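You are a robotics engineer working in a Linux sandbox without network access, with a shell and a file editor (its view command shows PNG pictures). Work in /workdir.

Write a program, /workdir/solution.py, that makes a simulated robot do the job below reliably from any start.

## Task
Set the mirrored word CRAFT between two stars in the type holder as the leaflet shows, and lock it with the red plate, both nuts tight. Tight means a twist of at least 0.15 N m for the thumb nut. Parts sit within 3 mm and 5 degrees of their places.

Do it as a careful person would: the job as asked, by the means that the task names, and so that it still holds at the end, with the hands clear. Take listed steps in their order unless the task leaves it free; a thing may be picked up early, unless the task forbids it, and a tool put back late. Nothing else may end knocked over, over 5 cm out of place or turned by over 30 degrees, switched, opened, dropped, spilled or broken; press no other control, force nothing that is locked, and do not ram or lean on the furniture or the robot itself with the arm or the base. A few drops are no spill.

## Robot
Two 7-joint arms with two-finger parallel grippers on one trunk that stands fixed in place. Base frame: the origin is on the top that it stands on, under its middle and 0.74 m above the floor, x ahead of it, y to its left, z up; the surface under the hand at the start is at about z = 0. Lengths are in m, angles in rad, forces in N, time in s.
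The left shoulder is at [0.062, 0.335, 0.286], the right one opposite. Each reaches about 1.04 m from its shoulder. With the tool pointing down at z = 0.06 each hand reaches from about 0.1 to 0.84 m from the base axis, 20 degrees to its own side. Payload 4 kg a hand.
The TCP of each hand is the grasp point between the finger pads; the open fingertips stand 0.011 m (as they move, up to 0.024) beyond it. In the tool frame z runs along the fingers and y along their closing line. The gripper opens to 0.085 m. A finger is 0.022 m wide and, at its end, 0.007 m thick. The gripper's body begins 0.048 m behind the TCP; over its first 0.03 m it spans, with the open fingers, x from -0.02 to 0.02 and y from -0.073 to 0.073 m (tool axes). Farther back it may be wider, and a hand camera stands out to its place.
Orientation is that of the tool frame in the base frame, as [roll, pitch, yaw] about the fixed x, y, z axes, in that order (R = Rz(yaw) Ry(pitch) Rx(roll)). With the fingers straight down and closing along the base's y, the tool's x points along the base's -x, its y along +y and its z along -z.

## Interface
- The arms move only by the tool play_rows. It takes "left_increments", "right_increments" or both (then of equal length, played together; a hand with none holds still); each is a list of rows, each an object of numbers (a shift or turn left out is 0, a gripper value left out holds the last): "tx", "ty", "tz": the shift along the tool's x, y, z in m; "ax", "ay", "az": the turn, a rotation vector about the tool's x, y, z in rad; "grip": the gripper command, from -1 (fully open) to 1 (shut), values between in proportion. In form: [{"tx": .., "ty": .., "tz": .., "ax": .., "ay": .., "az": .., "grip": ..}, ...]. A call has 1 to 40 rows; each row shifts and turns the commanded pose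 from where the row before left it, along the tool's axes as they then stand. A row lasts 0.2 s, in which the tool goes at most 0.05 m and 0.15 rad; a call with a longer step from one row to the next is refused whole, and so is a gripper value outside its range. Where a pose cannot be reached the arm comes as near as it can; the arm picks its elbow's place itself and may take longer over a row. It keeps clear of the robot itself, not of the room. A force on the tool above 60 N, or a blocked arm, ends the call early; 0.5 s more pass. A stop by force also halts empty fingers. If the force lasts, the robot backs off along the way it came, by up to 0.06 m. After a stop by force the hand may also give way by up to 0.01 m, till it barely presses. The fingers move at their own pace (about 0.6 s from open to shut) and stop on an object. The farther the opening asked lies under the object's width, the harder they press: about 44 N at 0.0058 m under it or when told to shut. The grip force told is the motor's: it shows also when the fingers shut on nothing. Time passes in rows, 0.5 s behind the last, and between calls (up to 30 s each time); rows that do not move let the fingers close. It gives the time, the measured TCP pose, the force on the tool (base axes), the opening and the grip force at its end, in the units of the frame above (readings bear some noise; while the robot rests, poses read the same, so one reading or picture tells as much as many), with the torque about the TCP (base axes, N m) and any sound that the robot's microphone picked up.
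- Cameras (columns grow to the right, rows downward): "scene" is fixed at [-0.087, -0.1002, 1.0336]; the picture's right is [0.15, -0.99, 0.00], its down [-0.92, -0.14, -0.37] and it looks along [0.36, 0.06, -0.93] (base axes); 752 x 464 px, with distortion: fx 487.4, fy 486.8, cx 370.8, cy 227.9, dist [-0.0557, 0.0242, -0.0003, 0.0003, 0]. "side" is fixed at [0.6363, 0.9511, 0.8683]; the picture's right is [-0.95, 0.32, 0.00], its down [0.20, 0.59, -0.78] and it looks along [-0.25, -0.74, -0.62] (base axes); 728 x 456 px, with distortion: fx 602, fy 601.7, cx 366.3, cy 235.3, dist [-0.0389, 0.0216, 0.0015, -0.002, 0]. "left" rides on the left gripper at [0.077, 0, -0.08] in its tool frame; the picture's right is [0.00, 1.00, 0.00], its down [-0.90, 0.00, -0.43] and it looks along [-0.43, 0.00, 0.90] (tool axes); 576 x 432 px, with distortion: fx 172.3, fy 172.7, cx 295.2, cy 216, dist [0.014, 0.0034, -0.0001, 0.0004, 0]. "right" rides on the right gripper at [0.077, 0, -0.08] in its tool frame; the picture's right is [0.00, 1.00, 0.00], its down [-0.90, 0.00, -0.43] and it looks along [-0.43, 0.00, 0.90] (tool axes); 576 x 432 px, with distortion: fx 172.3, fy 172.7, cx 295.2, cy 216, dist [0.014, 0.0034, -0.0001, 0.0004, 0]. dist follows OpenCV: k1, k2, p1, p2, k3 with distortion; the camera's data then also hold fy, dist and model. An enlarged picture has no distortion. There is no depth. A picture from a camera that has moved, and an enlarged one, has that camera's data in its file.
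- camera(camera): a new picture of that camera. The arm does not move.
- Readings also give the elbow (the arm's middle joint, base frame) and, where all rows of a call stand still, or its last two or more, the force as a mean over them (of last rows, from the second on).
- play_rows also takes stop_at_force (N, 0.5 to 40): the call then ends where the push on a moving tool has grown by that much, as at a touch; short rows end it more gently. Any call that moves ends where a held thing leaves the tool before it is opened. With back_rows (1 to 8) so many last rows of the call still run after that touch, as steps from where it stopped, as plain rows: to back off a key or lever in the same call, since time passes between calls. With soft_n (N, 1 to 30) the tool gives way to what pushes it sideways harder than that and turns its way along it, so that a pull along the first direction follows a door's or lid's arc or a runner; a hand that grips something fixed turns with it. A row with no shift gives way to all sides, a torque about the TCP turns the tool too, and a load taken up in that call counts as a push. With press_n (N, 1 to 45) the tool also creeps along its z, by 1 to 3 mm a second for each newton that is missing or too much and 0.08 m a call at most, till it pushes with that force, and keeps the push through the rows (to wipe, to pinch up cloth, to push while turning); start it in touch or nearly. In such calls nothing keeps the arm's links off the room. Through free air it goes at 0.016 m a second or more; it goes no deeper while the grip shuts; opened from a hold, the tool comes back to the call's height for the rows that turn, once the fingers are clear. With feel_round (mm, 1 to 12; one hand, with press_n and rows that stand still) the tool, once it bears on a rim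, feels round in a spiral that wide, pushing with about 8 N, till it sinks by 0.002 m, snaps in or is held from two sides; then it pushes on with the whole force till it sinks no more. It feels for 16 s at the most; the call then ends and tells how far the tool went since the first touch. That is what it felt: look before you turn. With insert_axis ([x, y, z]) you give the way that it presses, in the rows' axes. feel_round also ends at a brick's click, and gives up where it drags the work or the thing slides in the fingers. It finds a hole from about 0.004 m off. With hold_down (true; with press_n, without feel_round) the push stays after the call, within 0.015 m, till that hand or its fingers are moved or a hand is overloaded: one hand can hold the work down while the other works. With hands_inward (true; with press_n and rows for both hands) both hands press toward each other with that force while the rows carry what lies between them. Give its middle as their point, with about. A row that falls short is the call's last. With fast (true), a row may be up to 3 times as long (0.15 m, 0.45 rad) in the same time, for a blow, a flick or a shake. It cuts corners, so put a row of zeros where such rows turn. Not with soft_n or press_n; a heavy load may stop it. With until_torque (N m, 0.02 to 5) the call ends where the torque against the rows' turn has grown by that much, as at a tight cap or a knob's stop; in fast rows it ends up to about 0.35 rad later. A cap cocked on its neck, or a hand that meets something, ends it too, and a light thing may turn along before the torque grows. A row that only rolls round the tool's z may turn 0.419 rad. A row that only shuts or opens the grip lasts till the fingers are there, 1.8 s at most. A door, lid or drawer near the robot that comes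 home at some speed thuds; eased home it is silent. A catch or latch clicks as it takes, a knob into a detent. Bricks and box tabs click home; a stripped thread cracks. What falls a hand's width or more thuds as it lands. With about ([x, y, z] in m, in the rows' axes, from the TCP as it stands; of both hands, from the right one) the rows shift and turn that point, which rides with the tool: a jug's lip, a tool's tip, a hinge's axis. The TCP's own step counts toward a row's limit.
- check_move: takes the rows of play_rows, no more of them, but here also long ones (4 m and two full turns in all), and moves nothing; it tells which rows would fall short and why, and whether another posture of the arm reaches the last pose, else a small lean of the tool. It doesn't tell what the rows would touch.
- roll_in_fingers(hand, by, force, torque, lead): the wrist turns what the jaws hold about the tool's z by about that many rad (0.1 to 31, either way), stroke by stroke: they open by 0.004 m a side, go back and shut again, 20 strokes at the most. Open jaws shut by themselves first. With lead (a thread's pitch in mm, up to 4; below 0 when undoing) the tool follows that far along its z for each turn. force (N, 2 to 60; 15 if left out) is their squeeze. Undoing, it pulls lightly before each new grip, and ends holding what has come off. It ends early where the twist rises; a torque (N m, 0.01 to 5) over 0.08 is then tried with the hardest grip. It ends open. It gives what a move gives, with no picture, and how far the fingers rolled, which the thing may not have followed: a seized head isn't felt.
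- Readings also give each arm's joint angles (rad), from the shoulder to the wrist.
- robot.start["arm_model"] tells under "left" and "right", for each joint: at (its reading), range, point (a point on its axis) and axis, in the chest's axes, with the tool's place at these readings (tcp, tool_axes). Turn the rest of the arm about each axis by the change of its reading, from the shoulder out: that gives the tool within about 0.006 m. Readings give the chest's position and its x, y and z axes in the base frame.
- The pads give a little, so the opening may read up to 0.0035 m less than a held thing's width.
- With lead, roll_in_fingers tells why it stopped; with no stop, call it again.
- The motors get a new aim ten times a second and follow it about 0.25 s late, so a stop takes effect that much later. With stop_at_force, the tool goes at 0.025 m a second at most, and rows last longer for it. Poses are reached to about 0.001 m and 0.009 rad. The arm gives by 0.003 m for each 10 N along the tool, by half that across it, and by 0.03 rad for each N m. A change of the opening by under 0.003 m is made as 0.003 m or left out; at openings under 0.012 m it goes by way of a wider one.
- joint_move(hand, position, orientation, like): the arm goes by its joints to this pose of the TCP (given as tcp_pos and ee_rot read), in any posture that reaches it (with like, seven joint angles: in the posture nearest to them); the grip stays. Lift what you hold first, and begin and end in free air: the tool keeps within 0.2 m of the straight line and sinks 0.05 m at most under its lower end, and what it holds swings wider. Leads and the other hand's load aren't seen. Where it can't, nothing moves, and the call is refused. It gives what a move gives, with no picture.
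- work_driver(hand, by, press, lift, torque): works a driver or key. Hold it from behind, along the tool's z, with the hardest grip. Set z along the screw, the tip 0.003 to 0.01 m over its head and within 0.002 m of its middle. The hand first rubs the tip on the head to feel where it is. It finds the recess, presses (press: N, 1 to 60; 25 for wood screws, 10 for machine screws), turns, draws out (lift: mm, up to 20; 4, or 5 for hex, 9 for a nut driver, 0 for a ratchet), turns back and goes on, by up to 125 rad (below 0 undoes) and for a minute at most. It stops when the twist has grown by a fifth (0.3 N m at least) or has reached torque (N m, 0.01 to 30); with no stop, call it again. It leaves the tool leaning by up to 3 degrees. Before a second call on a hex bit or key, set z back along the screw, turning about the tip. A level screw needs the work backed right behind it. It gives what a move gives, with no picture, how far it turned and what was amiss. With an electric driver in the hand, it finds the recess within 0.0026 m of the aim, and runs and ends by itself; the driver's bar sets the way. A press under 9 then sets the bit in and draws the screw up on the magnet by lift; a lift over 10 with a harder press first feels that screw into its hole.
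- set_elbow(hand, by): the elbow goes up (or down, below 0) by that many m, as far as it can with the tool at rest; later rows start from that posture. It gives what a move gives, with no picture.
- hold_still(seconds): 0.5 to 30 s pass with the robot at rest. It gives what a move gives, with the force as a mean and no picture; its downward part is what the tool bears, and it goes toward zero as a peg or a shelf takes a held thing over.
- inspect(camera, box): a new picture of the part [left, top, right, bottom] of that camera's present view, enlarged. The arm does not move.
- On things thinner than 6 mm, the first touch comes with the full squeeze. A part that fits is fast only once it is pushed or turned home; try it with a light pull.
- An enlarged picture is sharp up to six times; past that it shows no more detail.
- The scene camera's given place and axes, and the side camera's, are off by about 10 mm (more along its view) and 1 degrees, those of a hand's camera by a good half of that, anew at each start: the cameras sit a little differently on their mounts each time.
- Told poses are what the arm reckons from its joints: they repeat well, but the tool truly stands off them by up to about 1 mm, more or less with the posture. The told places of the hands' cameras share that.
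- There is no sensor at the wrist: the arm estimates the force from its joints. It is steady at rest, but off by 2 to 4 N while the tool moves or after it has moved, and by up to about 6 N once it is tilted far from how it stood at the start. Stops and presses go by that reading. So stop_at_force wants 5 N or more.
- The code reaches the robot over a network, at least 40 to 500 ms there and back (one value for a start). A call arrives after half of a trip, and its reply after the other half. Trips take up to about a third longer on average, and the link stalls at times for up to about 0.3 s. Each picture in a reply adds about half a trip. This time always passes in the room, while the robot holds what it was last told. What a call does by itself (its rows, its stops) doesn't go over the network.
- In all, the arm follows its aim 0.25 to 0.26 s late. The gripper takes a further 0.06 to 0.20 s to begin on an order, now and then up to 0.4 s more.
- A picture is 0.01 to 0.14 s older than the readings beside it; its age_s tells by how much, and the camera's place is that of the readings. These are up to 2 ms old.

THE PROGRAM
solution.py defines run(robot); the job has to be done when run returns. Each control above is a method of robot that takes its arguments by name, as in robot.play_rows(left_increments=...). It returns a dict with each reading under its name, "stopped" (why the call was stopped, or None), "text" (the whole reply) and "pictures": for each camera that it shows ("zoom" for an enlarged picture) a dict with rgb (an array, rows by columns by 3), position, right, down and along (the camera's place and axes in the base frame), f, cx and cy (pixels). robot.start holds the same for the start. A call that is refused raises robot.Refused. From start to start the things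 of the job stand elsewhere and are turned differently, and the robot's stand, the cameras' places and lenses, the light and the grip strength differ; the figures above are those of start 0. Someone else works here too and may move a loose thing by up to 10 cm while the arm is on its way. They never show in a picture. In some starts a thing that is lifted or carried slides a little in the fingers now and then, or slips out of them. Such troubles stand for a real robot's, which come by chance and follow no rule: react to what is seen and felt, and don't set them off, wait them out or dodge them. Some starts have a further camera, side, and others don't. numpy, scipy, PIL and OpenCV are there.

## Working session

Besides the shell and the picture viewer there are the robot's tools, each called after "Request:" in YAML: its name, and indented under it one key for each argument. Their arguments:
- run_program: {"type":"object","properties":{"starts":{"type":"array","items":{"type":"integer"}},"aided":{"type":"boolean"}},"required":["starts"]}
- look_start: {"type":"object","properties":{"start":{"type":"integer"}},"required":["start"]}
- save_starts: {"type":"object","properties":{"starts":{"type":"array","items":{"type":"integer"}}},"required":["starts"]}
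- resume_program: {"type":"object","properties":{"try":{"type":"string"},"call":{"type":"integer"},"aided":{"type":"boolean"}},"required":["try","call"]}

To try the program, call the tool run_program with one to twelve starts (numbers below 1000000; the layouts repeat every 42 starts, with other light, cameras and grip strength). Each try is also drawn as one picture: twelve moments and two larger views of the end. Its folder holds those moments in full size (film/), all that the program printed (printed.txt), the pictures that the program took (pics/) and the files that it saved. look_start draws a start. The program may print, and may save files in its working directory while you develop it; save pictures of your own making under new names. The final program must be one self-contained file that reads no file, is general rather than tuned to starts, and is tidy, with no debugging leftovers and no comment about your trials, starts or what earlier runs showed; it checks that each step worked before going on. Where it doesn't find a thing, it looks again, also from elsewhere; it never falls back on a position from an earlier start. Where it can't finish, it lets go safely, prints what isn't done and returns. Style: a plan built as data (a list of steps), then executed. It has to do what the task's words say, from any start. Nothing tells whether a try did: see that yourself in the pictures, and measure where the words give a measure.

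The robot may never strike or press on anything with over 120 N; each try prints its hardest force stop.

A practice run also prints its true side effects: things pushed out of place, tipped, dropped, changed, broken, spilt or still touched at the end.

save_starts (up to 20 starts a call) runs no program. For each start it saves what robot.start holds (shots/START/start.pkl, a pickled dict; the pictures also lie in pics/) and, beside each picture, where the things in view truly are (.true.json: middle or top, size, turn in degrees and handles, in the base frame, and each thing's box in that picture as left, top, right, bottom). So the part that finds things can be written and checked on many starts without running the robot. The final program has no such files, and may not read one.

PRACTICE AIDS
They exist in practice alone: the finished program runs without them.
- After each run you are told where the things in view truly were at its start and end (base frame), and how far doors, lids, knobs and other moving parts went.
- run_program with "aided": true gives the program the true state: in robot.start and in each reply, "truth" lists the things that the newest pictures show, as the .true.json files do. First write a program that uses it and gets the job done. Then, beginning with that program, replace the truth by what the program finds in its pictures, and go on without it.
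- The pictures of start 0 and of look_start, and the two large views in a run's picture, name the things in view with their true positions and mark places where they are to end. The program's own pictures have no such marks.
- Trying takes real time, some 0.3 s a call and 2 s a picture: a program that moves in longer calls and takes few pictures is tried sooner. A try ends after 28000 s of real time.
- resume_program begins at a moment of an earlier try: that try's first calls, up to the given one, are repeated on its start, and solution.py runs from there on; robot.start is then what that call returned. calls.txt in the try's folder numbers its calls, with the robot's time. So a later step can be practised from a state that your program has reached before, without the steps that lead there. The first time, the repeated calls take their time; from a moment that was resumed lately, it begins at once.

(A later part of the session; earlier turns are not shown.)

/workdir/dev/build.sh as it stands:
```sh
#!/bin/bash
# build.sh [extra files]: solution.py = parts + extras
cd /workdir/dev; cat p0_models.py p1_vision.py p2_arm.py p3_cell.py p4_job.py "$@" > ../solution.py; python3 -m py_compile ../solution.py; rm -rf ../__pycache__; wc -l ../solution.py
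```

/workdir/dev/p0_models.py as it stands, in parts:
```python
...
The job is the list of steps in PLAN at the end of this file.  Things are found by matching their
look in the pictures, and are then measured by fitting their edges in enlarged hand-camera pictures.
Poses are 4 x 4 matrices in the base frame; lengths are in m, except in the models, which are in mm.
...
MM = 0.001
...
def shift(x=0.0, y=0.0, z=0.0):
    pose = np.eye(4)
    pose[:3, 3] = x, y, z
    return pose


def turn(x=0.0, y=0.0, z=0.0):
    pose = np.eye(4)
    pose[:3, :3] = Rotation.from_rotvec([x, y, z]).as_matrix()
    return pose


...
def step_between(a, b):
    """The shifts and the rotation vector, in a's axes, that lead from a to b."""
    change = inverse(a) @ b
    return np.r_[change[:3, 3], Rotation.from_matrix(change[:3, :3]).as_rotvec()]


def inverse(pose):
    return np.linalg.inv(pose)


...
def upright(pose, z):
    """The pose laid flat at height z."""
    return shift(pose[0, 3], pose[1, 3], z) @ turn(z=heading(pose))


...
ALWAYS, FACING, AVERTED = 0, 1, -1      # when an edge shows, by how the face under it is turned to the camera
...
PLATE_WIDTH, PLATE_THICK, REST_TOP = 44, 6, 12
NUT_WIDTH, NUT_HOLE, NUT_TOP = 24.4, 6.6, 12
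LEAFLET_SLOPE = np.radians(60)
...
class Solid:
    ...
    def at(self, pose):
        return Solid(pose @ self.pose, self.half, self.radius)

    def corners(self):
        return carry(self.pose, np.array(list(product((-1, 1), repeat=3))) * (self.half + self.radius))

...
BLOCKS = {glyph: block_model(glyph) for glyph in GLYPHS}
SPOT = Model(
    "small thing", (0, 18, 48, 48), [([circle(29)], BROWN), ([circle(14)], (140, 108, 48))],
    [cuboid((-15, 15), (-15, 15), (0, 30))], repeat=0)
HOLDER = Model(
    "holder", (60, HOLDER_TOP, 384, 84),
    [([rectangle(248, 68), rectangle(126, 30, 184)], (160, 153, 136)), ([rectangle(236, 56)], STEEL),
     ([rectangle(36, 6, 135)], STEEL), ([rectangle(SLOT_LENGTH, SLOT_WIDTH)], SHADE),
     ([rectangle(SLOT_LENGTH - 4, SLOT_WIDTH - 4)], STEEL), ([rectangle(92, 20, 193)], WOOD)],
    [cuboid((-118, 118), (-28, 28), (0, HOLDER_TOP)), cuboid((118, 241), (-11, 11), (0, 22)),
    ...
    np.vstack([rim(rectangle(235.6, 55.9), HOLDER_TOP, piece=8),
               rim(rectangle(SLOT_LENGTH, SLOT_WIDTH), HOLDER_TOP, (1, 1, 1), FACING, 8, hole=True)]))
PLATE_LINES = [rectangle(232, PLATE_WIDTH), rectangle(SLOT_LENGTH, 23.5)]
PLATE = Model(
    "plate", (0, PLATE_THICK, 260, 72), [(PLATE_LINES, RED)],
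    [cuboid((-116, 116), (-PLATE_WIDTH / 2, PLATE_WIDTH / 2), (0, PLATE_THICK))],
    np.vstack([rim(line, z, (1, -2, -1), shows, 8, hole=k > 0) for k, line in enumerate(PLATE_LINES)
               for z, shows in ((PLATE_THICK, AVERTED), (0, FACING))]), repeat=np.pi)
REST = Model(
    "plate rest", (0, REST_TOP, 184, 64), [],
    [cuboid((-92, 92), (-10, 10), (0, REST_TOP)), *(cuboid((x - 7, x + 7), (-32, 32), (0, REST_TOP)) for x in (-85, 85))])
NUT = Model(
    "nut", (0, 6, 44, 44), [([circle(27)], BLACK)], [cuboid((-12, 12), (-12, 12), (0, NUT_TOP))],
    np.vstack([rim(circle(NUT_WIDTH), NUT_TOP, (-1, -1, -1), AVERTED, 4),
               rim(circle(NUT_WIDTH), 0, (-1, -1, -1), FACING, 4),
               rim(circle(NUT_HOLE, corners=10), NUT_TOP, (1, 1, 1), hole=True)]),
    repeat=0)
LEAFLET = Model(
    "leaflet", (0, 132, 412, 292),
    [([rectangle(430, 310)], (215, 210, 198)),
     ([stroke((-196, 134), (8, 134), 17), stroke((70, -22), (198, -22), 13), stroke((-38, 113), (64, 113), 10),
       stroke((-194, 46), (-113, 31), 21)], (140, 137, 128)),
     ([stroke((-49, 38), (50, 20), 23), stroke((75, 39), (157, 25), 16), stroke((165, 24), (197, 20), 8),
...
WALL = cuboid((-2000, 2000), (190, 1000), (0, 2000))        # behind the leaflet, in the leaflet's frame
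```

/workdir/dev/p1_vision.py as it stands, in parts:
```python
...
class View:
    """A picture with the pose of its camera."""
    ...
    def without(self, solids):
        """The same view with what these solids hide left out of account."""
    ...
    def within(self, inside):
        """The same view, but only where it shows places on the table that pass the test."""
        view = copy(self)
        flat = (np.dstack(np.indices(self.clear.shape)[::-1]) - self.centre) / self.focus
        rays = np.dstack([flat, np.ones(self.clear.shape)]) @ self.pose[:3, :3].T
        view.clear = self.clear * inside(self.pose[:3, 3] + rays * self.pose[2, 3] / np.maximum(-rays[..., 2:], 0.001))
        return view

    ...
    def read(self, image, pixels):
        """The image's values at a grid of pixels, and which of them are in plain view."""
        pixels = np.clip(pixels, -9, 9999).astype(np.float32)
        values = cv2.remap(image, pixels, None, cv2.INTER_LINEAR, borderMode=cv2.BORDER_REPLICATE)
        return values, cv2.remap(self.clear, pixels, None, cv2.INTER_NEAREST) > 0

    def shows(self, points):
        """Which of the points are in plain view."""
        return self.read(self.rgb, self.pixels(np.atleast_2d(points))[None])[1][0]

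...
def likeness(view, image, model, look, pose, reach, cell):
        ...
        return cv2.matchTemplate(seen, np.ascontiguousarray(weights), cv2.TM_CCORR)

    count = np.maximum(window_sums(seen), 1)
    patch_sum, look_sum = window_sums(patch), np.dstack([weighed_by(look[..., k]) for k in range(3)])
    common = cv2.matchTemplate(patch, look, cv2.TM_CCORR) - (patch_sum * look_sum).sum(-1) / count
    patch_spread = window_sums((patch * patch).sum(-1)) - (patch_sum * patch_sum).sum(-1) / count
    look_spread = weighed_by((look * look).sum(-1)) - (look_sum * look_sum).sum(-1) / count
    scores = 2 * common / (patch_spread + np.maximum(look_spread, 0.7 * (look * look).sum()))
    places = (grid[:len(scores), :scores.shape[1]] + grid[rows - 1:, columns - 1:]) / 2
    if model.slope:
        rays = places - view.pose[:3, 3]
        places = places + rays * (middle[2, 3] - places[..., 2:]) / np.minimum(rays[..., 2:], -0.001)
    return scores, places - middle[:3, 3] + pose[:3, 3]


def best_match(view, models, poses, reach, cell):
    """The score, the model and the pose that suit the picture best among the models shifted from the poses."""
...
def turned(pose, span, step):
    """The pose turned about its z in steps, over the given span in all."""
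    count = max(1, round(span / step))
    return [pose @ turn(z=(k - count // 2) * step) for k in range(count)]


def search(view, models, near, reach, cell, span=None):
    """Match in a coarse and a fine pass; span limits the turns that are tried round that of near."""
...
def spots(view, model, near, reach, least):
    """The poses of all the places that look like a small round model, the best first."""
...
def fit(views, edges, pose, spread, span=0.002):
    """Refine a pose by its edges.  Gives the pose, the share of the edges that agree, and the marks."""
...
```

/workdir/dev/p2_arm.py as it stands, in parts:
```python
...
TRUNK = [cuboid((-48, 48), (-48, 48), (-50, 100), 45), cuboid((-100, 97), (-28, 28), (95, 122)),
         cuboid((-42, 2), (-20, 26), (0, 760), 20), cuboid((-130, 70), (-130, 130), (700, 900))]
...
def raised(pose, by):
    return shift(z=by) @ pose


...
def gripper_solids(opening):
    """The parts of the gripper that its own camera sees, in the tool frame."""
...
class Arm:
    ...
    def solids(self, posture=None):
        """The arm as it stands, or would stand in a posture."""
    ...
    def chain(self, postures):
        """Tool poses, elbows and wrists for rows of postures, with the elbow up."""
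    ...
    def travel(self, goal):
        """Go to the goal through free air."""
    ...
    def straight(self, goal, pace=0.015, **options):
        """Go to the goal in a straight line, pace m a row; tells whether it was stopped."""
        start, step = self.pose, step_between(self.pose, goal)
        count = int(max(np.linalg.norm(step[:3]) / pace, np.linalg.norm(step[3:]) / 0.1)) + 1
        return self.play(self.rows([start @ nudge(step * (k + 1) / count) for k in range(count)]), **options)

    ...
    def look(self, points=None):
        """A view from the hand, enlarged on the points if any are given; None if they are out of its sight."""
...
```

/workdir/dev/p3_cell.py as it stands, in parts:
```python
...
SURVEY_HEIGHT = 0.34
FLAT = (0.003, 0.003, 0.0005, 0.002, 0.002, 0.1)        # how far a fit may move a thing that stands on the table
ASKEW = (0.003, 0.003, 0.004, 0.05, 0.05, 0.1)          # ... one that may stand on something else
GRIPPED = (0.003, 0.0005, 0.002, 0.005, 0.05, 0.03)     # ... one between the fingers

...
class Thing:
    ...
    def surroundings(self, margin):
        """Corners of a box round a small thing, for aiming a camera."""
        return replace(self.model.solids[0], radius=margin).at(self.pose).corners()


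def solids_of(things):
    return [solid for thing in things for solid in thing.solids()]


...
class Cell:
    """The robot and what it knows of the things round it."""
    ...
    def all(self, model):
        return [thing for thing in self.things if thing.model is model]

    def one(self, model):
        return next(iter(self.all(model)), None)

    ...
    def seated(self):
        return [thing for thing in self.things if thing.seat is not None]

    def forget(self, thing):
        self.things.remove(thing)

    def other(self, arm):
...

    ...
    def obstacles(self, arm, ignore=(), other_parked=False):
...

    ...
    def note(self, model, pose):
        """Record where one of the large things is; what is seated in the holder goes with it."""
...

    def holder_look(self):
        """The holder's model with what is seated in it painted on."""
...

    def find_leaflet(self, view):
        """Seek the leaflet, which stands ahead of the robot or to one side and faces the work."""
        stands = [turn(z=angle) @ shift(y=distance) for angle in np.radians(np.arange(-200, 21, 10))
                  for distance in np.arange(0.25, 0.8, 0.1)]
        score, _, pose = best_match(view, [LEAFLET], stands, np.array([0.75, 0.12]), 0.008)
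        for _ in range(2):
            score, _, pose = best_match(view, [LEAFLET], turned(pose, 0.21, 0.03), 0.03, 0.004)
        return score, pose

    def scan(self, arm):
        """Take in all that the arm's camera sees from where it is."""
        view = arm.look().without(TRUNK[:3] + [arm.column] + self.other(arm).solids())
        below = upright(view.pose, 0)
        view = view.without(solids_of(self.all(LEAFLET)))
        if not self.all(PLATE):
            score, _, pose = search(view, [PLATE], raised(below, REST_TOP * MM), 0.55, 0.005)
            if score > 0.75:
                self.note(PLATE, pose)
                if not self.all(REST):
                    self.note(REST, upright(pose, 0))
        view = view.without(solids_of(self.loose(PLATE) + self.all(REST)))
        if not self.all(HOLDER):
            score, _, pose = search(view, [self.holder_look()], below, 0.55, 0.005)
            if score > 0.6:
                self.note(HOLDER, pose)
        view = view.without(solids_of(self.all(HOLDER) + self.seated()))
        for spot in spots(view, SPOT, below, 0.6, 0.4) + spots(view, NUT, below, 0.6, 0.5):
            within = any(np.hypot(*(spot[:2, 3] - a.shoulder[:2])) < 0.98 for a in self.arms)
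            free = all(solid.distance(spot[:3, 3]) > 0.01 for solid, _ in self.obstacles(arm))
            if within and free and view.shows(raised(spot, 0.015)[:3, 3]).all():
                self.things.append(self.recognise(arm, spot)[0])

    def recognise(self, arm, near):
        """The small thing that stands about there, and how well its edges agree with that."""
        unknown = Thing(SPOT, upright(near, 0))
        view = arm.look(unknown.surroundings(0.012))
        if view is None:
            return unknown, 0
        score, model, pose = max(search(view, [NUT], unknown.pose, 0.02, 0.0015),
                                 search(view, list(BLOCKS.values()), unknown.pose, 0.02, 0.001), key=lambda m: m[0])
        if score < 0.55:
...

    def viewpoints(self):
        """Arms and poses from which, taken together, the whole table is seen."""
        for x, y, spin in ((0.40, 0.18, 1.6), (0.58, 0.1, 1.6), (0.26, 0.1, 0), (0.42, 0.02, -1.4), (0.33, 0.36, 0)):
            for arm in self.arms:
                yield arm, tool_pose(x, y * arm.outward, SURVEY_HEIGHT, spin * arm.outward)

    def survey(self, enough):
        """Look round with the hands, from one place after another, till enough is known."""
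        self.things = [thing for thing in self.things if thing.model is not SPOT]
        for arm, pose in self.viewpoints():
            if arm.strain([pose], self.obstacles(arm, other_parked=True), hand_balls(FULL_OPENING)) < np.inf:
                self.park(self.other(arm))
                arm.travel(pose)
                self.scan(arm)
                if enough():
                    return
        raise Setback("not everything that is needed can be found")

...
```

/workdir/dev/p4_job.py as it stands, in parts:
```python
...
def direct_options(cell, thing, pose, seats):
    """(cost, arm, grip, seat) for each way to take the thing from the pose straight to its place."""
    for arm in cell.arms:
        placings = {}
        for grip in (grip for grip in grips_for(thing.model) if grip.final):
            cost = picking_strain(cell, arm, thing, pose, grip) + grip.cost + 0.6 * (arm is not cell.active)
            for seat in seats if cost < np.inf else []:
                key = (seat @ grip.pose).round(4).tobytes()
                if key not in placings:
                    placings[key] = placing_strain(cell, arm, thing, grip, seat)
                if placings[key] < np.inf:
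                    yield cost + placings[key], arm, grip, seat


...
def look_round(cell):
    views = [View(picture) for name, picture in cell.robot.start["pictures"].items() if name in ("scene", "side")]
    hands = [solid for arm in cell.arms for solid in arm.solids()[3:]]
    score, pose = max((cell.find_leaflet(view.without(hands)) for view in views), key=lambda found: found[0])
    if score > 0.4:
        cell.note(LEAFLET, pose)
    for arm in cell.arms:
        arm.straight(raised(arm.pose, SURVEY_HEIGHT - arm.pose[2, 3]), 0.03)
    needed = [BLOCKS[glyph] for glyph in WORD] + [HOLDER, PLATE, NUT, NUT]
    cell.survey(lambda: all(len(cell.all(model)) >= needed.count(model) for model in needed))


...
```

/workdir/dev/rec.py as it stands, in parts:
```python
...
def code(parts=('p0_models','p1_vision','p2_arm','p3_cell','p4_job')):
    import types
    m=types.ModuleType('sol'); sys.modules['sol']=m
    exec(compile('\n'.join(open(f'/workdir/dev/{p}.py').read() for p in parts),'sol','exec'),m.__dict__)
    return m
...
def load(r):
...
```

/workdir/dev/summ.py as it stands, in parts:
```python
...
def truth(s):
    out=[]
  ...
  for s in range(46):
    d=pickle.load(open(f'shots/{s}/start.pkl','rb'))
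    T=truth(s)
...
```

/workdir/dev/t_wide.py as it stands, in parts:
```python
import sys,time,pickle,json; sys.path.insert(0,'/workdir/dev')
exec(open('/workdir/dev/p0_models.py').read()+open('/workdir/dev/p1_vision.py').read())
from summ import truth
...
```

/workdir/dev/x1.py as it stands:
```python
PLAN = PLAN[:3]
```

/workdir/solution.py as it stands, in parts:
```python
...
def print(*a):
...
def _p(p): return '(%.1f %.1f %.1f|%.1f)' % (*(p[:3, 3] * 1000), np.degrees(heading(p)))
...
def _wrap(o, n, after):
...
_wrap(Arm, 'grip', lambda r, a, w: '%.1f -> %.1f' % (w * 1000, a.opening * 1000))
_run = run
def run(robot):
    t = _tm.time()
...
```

View /workdir/v/a.png

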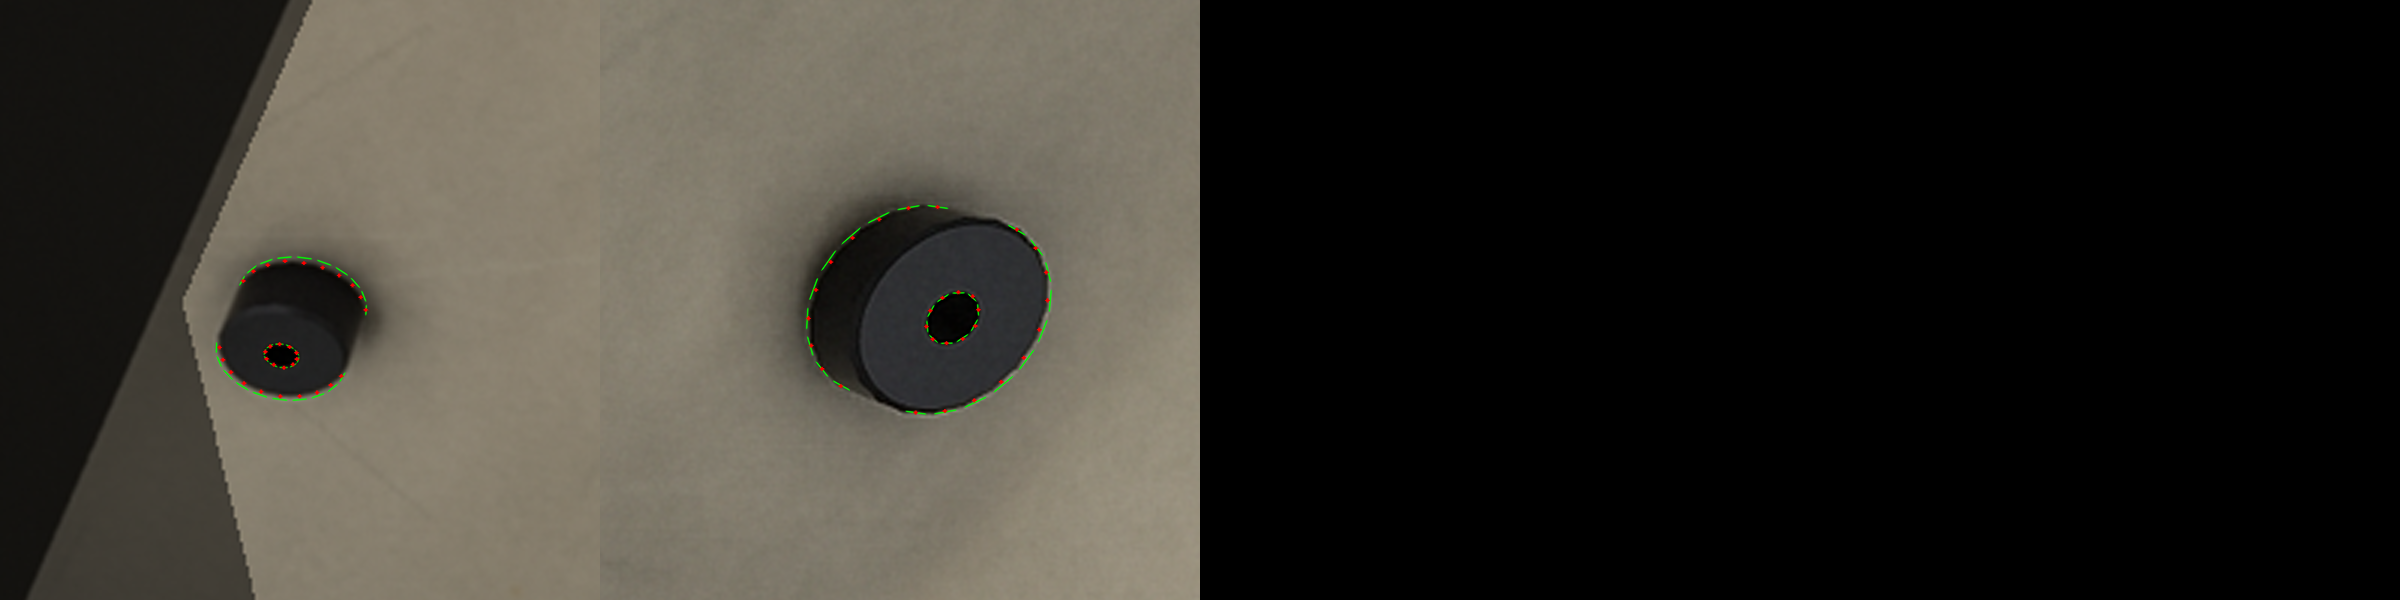

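```bash
cd /workdir; python3 - <<'E'
p='dev/p0_models.py'; s=open(p).read()
s=s.replace("NUT_WIDTH, NUT_HOLE, NUT_TOP = 24.4, 6.6, 12","NUT_WIDTH, NUT_HOLE, NUT_TOP = 24, 6.6, 12")
s=s.replace('''(1, 1, 1), FACING, 8, hole=True)]))''','''(1, 1, 1), FACING, 8, hole=True)]),
    colour=1.5)''')
open(p,'w').write(s)
p='dev/p1_vision.py'; s=open(p).read()
s=s.replace('''    places = (grid[:len(scores)''','''    scores *= np.minimum(count / (0.8 * rows * columns), 1)
    places = (grid[:len(scores)''')
open(p,'w').write(s)
E
cat > dev/t3.py <<'E'
import sys,time; sys.path.insert(0,'/workdir/dev')
from rec import *
from summ import truth
m=code()
class R: pass
for s in range(int(sys.argv[1]),int(sys.argv[2])):
    r=R(); r.start=pickle.load(open(f'shots/{s}/start.pkl','rb')); c=m.Cell(r)
    t=[x for x in truth(s) if x['name']=='leaflet'][0]
    true=m.shift(*t['centre'][:2])@m.turn(z=np.radians(t['yaw']))@m.shift(y=-0.02)
    o=[];t0=time.time()
    for n,p in r.start['pictures'].items():
        v=m.View(p)
        if n in('left','right'):
            v=v.without(m.replace(x,radius=0.005).at(v.told@m.inverse(m.CAMERA)) for x in m.gripper_solids(0.085))
        v=v.without(x for a in c.arms if a.side!=n for x in a.solids()[3:])
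        sc,pose=c.find_leaflet(v); d=m.step_between(true,pose)
        o.append('%s %.2f [%4.0f %4.0f %4.0f]'%(n,sc,d[0]*1000,d[1]*1000,np.degrees(d[5])))
    print(s,' | '.join(o),'%.1fs'%(time.time()-t0),flush=True)
E
(python3 dev/t3.py 0 23 > v/t3a.txt &  python3 dev/t3.py 23 46 > v/t3b.txt; wait); cat v/t3a.txt v/t3b.txt
```

```text
0 scene 0.84 [   7    1   -0] | right 0.47 [   0   -3   -0] | left 0.82 [   3   -1   -0] | side 0.74 [   9   -3   -0] 3.8s
1 scene 0.81 [ -22    5   -0] | right 0.31 [ 285 -111   15] | left 0.14 [-182 -162    5] | side 0.36 [ 315 -129   18] 3.7s
2 scene 0.45 [  26  -15   -1] | right 0.17 [ 235 -305  -23] | left 0.32 [  82 -201  -16] | side 0.70 [ -20   15   -1] 3.9s
3 scene 0.76 [  -9   24   -1] | right 0.59 [   9   -7   -1] | left 0.49 [  18    0   -1] | side 0.86 [  11   12   -1] 3.9s
4 scene 0.49 [ -14    3    1] | right 0.39 [   6   -5   -1] | left 0.23 [-122 -203  -36] | side 0.75 [ -11    4    1] 3.6s
5 scene 0.73 [   4    9   -1] | right 0.08 [  28  -94  -14] | left 0.23 [ 235 -273    4] | side 0.73 [  14   10   -1] 3.6s
6 scene 0.20 [ 360 -123  -25] | right 0.17 [ 180 -291  -88] | left 0.78 [   2   -2   -1] | side 0.81 [   1    7    0] 3.7s
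7 scene 0.84 [   5   18   -0] | right 0.22 [-132 -126   -9] | left 0.13 [ -89  -96  -15] | side 0.78 [ -26   26   -0] 3.6s
8 scene 0.49 [ -26   -8    1] | right 0.59 [   5    0   -1] | left 0.39 [  -3   -8    1] | side 0.81 [  -3   -4    1] 3.7s
9 scene 0.47 [   8   14    0] | right 0.32 [ 248 -119   15] | left 0.56 [   7    2    0] | side 0.76 [  21    9    0] 3.7s
10 scene 0.41 [  -5   25   -0] | right 0.40 [ -13   10   -0] | left 0.52 [  -1    6   -0] | side 0.81 [   5   -3   -0] 3.6s
11 scene 0.67 [  -4   29   -0] | right 0.70 [  -6   -1   -0] | left 0.52 [   2    5   -0] | side 0.32 [ 206 -126    8] 3.7s
12 scene 0.22 [ -79 -220  112] | right 0.57 [   3   -4    2] | left 0.16 [ 120 -364   23] | side 0.79 [ -12  -10    0] 3.6s
13 scene 0.50 [  34   -1   -0] | right 0.43 [   9   -2    1] | left 0.60 [  -3   12   -0] | side 0.36 [ 232 -118  -10] 3.6s
14 scene 0.50 [ -21   22    2] | right 0.25 [   0   -0   -0] | left 0.25 [  17   19    2] | side 0.54 [   9   15   -0] 3.5s
15 scene 0.66 [  17    9   -0] | right 0.31 [   0   14   -2] | left 0.18 [  14 -322  105] | side 0.38 [   9   -7   -0] 3.5s
16 scene 0.81 [  -8  -28   -1] | right 0.13 [-194 -202  -71] | left 0.52 [   8   -1    1] | side 0.84 [ -24   30   -1] 3.6s
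17 scene 0.82 [  -8   -6    0] | right 0.61 [  -2   -3    0] | left 0.29 [  -0   13   -1] | side 0.85 [  -0   29   -1] 3.5s
18 scene 0.46 [  -5   15    1] | right 0.29 [ 356 -201  -19] | left 0.38 [   3    1   -1] | side 0.81 [  -2   11   -1] 3.5s
19 scene 0.80 [   2    1   -2] | right 0.34 [  -1    2   -0] | left 0.28 [  66 -436  108] | side 0.79 [  25   30   -3] 3.4s
20 scene 0.81 [  -8  -25   -3] | right 0.22 [  76 -175   10] | left 0.59 [  -3   -0   -1] | side 0.17 [-103 -284   79] 3.3s
21 scene 0.71 [  -6   -9    1] | right 0.28 [ 281 -204    6] | left 0.18 [-131 -184   12] | side 0.46 [   8   -0   -1] 3.4s
22 scene 0.66 [  -2    5   -2] | right 0.25 [-107 -141   -7] | left 0.43 [  -1    1   -2] | side 0.31 [-114  201  -14] 3.3s
23 scene 0.30 [ 140 -189   -3] | right 0.73 [   1    8    1] | left 0.27 [   3   -5    1] | side 0.84 [  21    6    1] 3.9s
24 scene 0.61 [  -3    3   -0] | right 0.52 [  -8   -1   -0] | left 0.46 [   1    7   -0] | side 0.81 [  -2  -19   -0] 3.8s
25 scene 0.80 [  -3    5   -1] | right 0.38 [  -9    2    1] | left 0.24 [  82 -232  -13] | side 0.85 [ -15   25   -1] 4.0s
26 scene 0.83 [ -27   11    0] | right 0.15 [ 273 -417  157] | left 0.21 [-122 -524  133] | side 0.84 [  -1   14    0] 3.9s
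27 scene 0.69 [  -4   32   -1] | right 0.49 [   6   -5    0] | left 0.25 [ -38 -222   -8] | side 0.82 [   7   -9    0] 3.7s
28 scene 0.83 [ -12    2    0] | right 0.63 [   6    2   -1] | left 0.36 [  12  -16   -1] | side 0.84 [   9   16    0] 3.6s
29 scene 0.65 [   4   22    0] | right 0.14 [ -51 -250   -5] | left 0.24 [ -69 -218  -36] | side 0.52 [  -3    2   -1] 3.6s
30 scene 0.83 [ -16  -11    0] | right 0.53 [ -20    1    0] | left 0.76 [  12   -3    0] | side 0.51 [ -22   -3    0] 3.5s
31 scene 0.83 [ -12   -6   -0] | right 0.32 [ 314 -139  -12] | left 0.74 [  -9   -5   -0] | side 0.66 [ -31   38   -0] 3.8s
32 scene 0.24 [ 170 -271   40] | right 0.31 [   9   -3   -2] | left 0.36 [  -0  -13   -0] | side 0.27 [-273 -255    3] 3.8s
33 scene 0.74 [ -10    2    0] | right 0.66 [  -5    2    0] | left 0.50 [  11   -1    0] | side 0.77 [ -14  -16    0] 3.6s
34 scene 0.64 [   9    1    1] | right 0.58 [ -10    4    1] | left 0.45 [   2    3    1] | side 0.68 [   3  -15   -1] 3.8s
35 scene 0.68 [ -10   21    0] | right 0.38 [  -1    5    0] | left 0.21 [  38 -243  -27] | side 0.82 [   1   -7    0] 3.7s
36 scene 0.25 [ 239 -280   -0] | right 0.32 [ 354 -270    3] | left 0.26 [   8  -16    0] | side 0.84 [   6   12    0] 3.7s
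37 scene 0.49 [ -14    5   -1] | right 0.28 [   1   -8    1] | left 0.42 [   4    4    1] | side 0.64 [ -10    8    1] 3.7s
38 scene 0.69 [  16   16   -0] | right 0.33 [   5  104    5] | left 0.18 [ -94 -259  125] | side 0.83 [   8   22   -0] 3.5s
39 scene 0.64 [   5   17   -1] | right 0.33 [ -21    7    1] | left 0.19 [   3 -252  -11] | side 0.81 [  -8    5   -1] 3.6s
40 scene 0.52 [  18   24    1] | right 0.25 [   4    2   -0] | left 0.14 [ -57 -140  -42] | side 0.79 [  11   13   -2] 3.5s
41 scene 0.84 [ -10   18    0] | right 0.34 [  -3   -5    0] | left 0.35 [   1    1   -1] | side 0.78 [ -13   36    0] 3.6s
42 scene 0.44 [ -12   21   -0] | right 0.07 [ 102 -112    3] | left 0.55 [  -2   -7   -0] | side 0.40 [   9   -3   -0] 3.4s
43 scene 0.46 [   1    1   -2] | right 0.31 [ 289 -117   18] | left 0.42 [  -6   -4    0] | side 0.27 [ 435    8  -43] 3.5s
44 scene 0.78 [   7  -31    1] | right 0.30 [ 162 -319  -16] | left 0.59 [   8   11   -1] | side 0.83 [  10   26    1] 3.6s
45 scene 0.70 [  11   12    1] | right 0.52 [   6    5   -1] | left 0.69 [   1   -3   -1] | side 0.84 [  10    1    1] 3.6s
```

```bash
cd /workdir; python3 - <<'E'
p='dev/p3_cell.py'; s=open(p).read()
a=s.index("    def find_leaflet"); b=s.index("    def viewpoints")
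s=s[:a]+'''    def find_leaflet(self, view):
        """Seek the leaflet, which stands ahead of the robot or to one side and faces the work."""
        stands = [turn(z=angle) @ shift(y=distance) for angle in np.radians(np.arange(-200, 21, 10))
                  for distance in np.arange(0.25, 0.8, 0.1)]
        score, _, pose = best_match(view, [LEAFLET], stands, np.array([0.75, 0.12]), 0.008)
        for _ in range(2):
            score, _, pose = best_match(view, [LEAFLET], turned(pose, 0.21, 0.03), 0.03, 0.004)
        return score, pose

    def in_work_area(self, points):
        near = [np.linalg.norm(points[..., :2] - arm.shoulder[:2], axis=-1) < 1.02 for arm in self.arms]
        before_wall = [WALL.at(leaflet.pose).distance(points) > 0.04 for leaflet in self.all(LEAFLET)]
        return np.all([near[0] | near[1], points[..., 0] > -0.08, *before_wall], axis=0)

    def find_large(self, arm, view, model, height):
        """Seek the holder or the plate in a wide view, and make sure of it in an enlarged one."""
        for _ in range(2):
            score, _, pose = search(view, [model], upright(view.pose, height), 0.55, 0.005)
            whole = [replace(solid, radius=0.02).at(pose) for solid in model.solids]
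            close = arm.look(np.vstack([solid.corners() for solid in whole])) if score > 0.55 else None
            if close is None:
                return None
            score, _, pose = search(close, [model], pose, 0.02, 0.003, span=0.3)
            pose, support, _ = fit([close], model.edges, pose, ROUGHLY, 0.006)
            if score > 0.6 and support > 0.4:
                return upright(pose, height)
            view = view.without(whole)

    def scan(self, arm):
        """Take in all that the arm's camera sees from where it is."""
        view = arm.look().without(TRUNK[:3] + [arm.column] + self.other(arm).solids())
        score, pose = self.find_leaflet(view)
        if score > (0.6 if self.all(LEAFLET) else 0.42):
            self.note(LEAFLET, pose)
        view = view.without(solids_of(self.all(LEAFLET))).within(self.in_work_area)
        for model, height in ((PLATE, REST_TOP * MM), (HOLDER, 0)):
            if not self.all(model):
                pose = self.find_large(arm, view, self.holder_look() if model is HOLDER else model, height)
                if pose is not None:
                    self.note(model, pose)
            view = view.without(solids_of(self.all(model)))
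        if self.all(PLATE) and not self.all(REST):
            self.note(REST, upright(self.one(PLATE).pose, 0))
        view = view.without(solids_of(self.all(REST) + self.seated()))
        for thing in self.all(SPOT):
            if view.shows(thing.surroundings(0)).all():
                self.forget(thing)
        below = upright(view.pose, 0)
        for spot in spots(view, SPOT, below, 0.6, 0.4) + spots(view, NUT, below, 0.6, 0.5):
            free = all(solid.distance(spot[:3, 3]) > 0.01 for solid, _ in self.obstacles(arm))
            if free and view.shows(raised(spot, 0.015)[:3, 3]).all():
                self.things.append(self.recognise(arm, spot)[0])

    def recognise(self, arm, near):
        """The small thing that stands about there, and how well its edges agree with that."""
        unknown = Thing(SPOT, upright(near, 0))
        view = arm.look(unknown.surroundings(0.012))
        if view is None:
            return unknown, 0
        best = unknown, 0.45
        for models in ([NUT], list(BLOCKS.values())):
            score, model, pose = search(view, models, unknown.pose, 0.02, 0.001)
            guesses = turned(pose, 2 * np.pi, 2 * np.pi / 5) if model is BLOCKS["*"] else [pose]
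            spread = np.multiply(FLAT, (1, 1, 1, 1, 1, model is not NUT))
            for guess in guesses if score > 0.6 else []:
                pose, support, _ = fit([view], model.edges, guess, spread, 0.005 if model is NUT else 0.002)
                if support > best[1]:
                    best = Thing(model, upright(pose, 0)), support
        return best

'''+s[b:]
s=s.replace('''GRIPPED = (''','''ROUGHLY = (0.005, 0.005, 0.008, 0.01, 0.01, 0.05)       # ... one seen from afar
GRIPPED = (''')
s=s.replace('''        self.things = [thing for thing in self.things if thing.model is not SPOT]
        for arm, pose in self.viewpoints''','''        for arm, pose in self.viewpoints''')
open(p,'w').write(s)
p='dev/p4_job.py'; s=open(p).read()
s=s.replace('''    views = [View(picture) for name, picture in cell.robot.start["pictures"].items() if name in ("scene", "side")]
    hands = [solid for arm in cell.arms for solid in arm.solids()[3:]]
    score, pose = max((cell.find_leaflet(view.without(hands)) for view in views), key=lambda found: found[0])
    if score > 0.4:
        cell.note(LEAFLET, pose)
    for arm in cell.arms:
        arm.straight(raised(arm.pose, SURVEY_HEIGHT - arm.pose[2, 3]), 0.03)
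''','''    for arm in cell.arms:
        arm.straight(raised(arm.pose, SURVEY_HEIGHT - arm.pose[2, 3]), 0.03)
    for attempt in range(3):
        score, pose = max(map(cell.find_leaflet, cell.all_views()), key=lambda found: found[0])
        if score > 0.42:
            cell.note(LEAFLET, pose)
            break
        for arm in cell.arms:
            posture = np.array([0.28, 0.2 * arm.outward, SURVEY_HEIGHT + 0.1 * attempt, 0, 0.3])
            arm.travel(arm.chain(posture[None])[0][0])
''')
open(p,'w').write(s)
p='dev/p3_cell.py'; s=open(p).read()
s=s.replace('''    def find_leaflet(self, view):''','''    def all_views(self):
        """A new view from each camera, with the hands left out."""
        for name in {"scene", "side"} & set(self.robot.start["pictures"]):
            view = View(self.robot.camera(camera=name)["pictures"][name])
            yield view.without(solid for arm in self.arms for solid in arm.solids()[3:])
        for arm in self.arms:
            yield arm.look().without(self.other(arm).solids())

    def find_leaflet(self, view):''')
s=s.replace('''for name in {"scene", "side"} & set(self.robot.start["pictures"]):''','''for name in sorted({"scene", "side"} & set(self.robot.start["pictures"])):''')
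open(p,'w').write(s)
p='dev/hook.py'; s=open(p).read()
s=s.replace("_run = run\n","_wrap(Cell, 'scan', lambda r, c, a: 'KNOWN ' + ' '.join(t.model.name + _p(t.pose) for t in c.things))\n_run = run\n")
open(p,'w').write(s)
E
dev/build.sh hook.py x1.py
```

```text
1423 ../solution.py
```

Request:
run_program:
  starts: [0]

```text
start 0: the program ran to its end; ended at 215 s after 172 calls; force stops 0; side effects: none; picture: runs/012_start0/film.png
truly, at the start (base frame, m): type holder middle [0.239, -0.086, 0.019], turned -173.0 degrees; star type block middle [0.339, 0.111, 0.014], turned 58.0 degrees; letter t type block middle [0.279, 0.048, 0.014], turned -157.0 degrees; letter f type block middle [0.327, 0.289, 0.014], turned 39.0 degrees; letter a type block middle [0.336, 0.032, 0.014], turned 11.0 degrees; letter r type block middle [0.364, 0.36, 0.014], turned 128.0 degrees; letter c type block middle [0.17, 0.001, 0.014], turned -129.0 degrees; star type block middle [0.206, 0.171, 0.014], turned -134.0 degrees; keeper plate middle [0.342, -0.312, 0.015], turned -107.0 degrees; thumb nut middle [0.15, -0.177, 0.006], turned -32.0 degrees; thumb nut middle [0.195, -0.255, 0.006], turned -55.0 degrees; leaflet middle [0.592, 0.034, 0.133], turned -88.0 degrees; plate rest middle [0.342, -0.312, 0.006], turned -107.0 degrees; letter l type block middle [0.34, 0.22, 0.014], turned -87.0 degrees; eraser middle [0.67, -0.55, 0.006], turned -104.0 degrees; letter k type block middle [0.27, 0.16, 0.014], turned -93.0 degrees
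truly, at the end (base frame, m): type holder middle [0.239, -0.086, 0.019], turned -173.0 degrees; star type block middle [0.339, 0.111, 0.014], turned 58.0 degrees; letter t type block middle [0.339, -0.073, 0.026], turned -172.0 degrees; letter f type block middle [0.327, 0.289, 0.014], turned 39.0 degrees; letter a type block middle [0.336, 0.032, 0.014], turned 11.0 degrees; letter r type block middle [0.364, 0.36, 0.014], turned 128.0 degrees; letter c type block middle [0.17, 0.001, 0.014], turned -129.0 degrees; star type block middle [0.356, -0.071, 0.026], turned -173.0 degrees; keeper plate middle [0.342, -0.312, 0.015], turned -107.0 degrees; thumb nut middle [0.15, -0.177, 0.006], turned -32.0 degrees; thumb nut middle [0.195, -0.255, 0.006], turned -55.0 degrees; letter k type block middle [0.27, 0.16, 0.014], turned -93.0 degrees; plate rest middle [0.342, -0.312, 0.006], turned -107.0 degrees; letter l type block middle [0.34, 0.22, 0.014], turned -87.0 degrees; leaflet middle [0.592, 0.034, 0.133], turned -88.0 degrees
Done: find the parts
Setback in 'set block 1, *': the * cannot be got hold of
Done: set block 1, *
Done: set block 2, T
real time 204, sim 213, calls 172, pictures 62
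```

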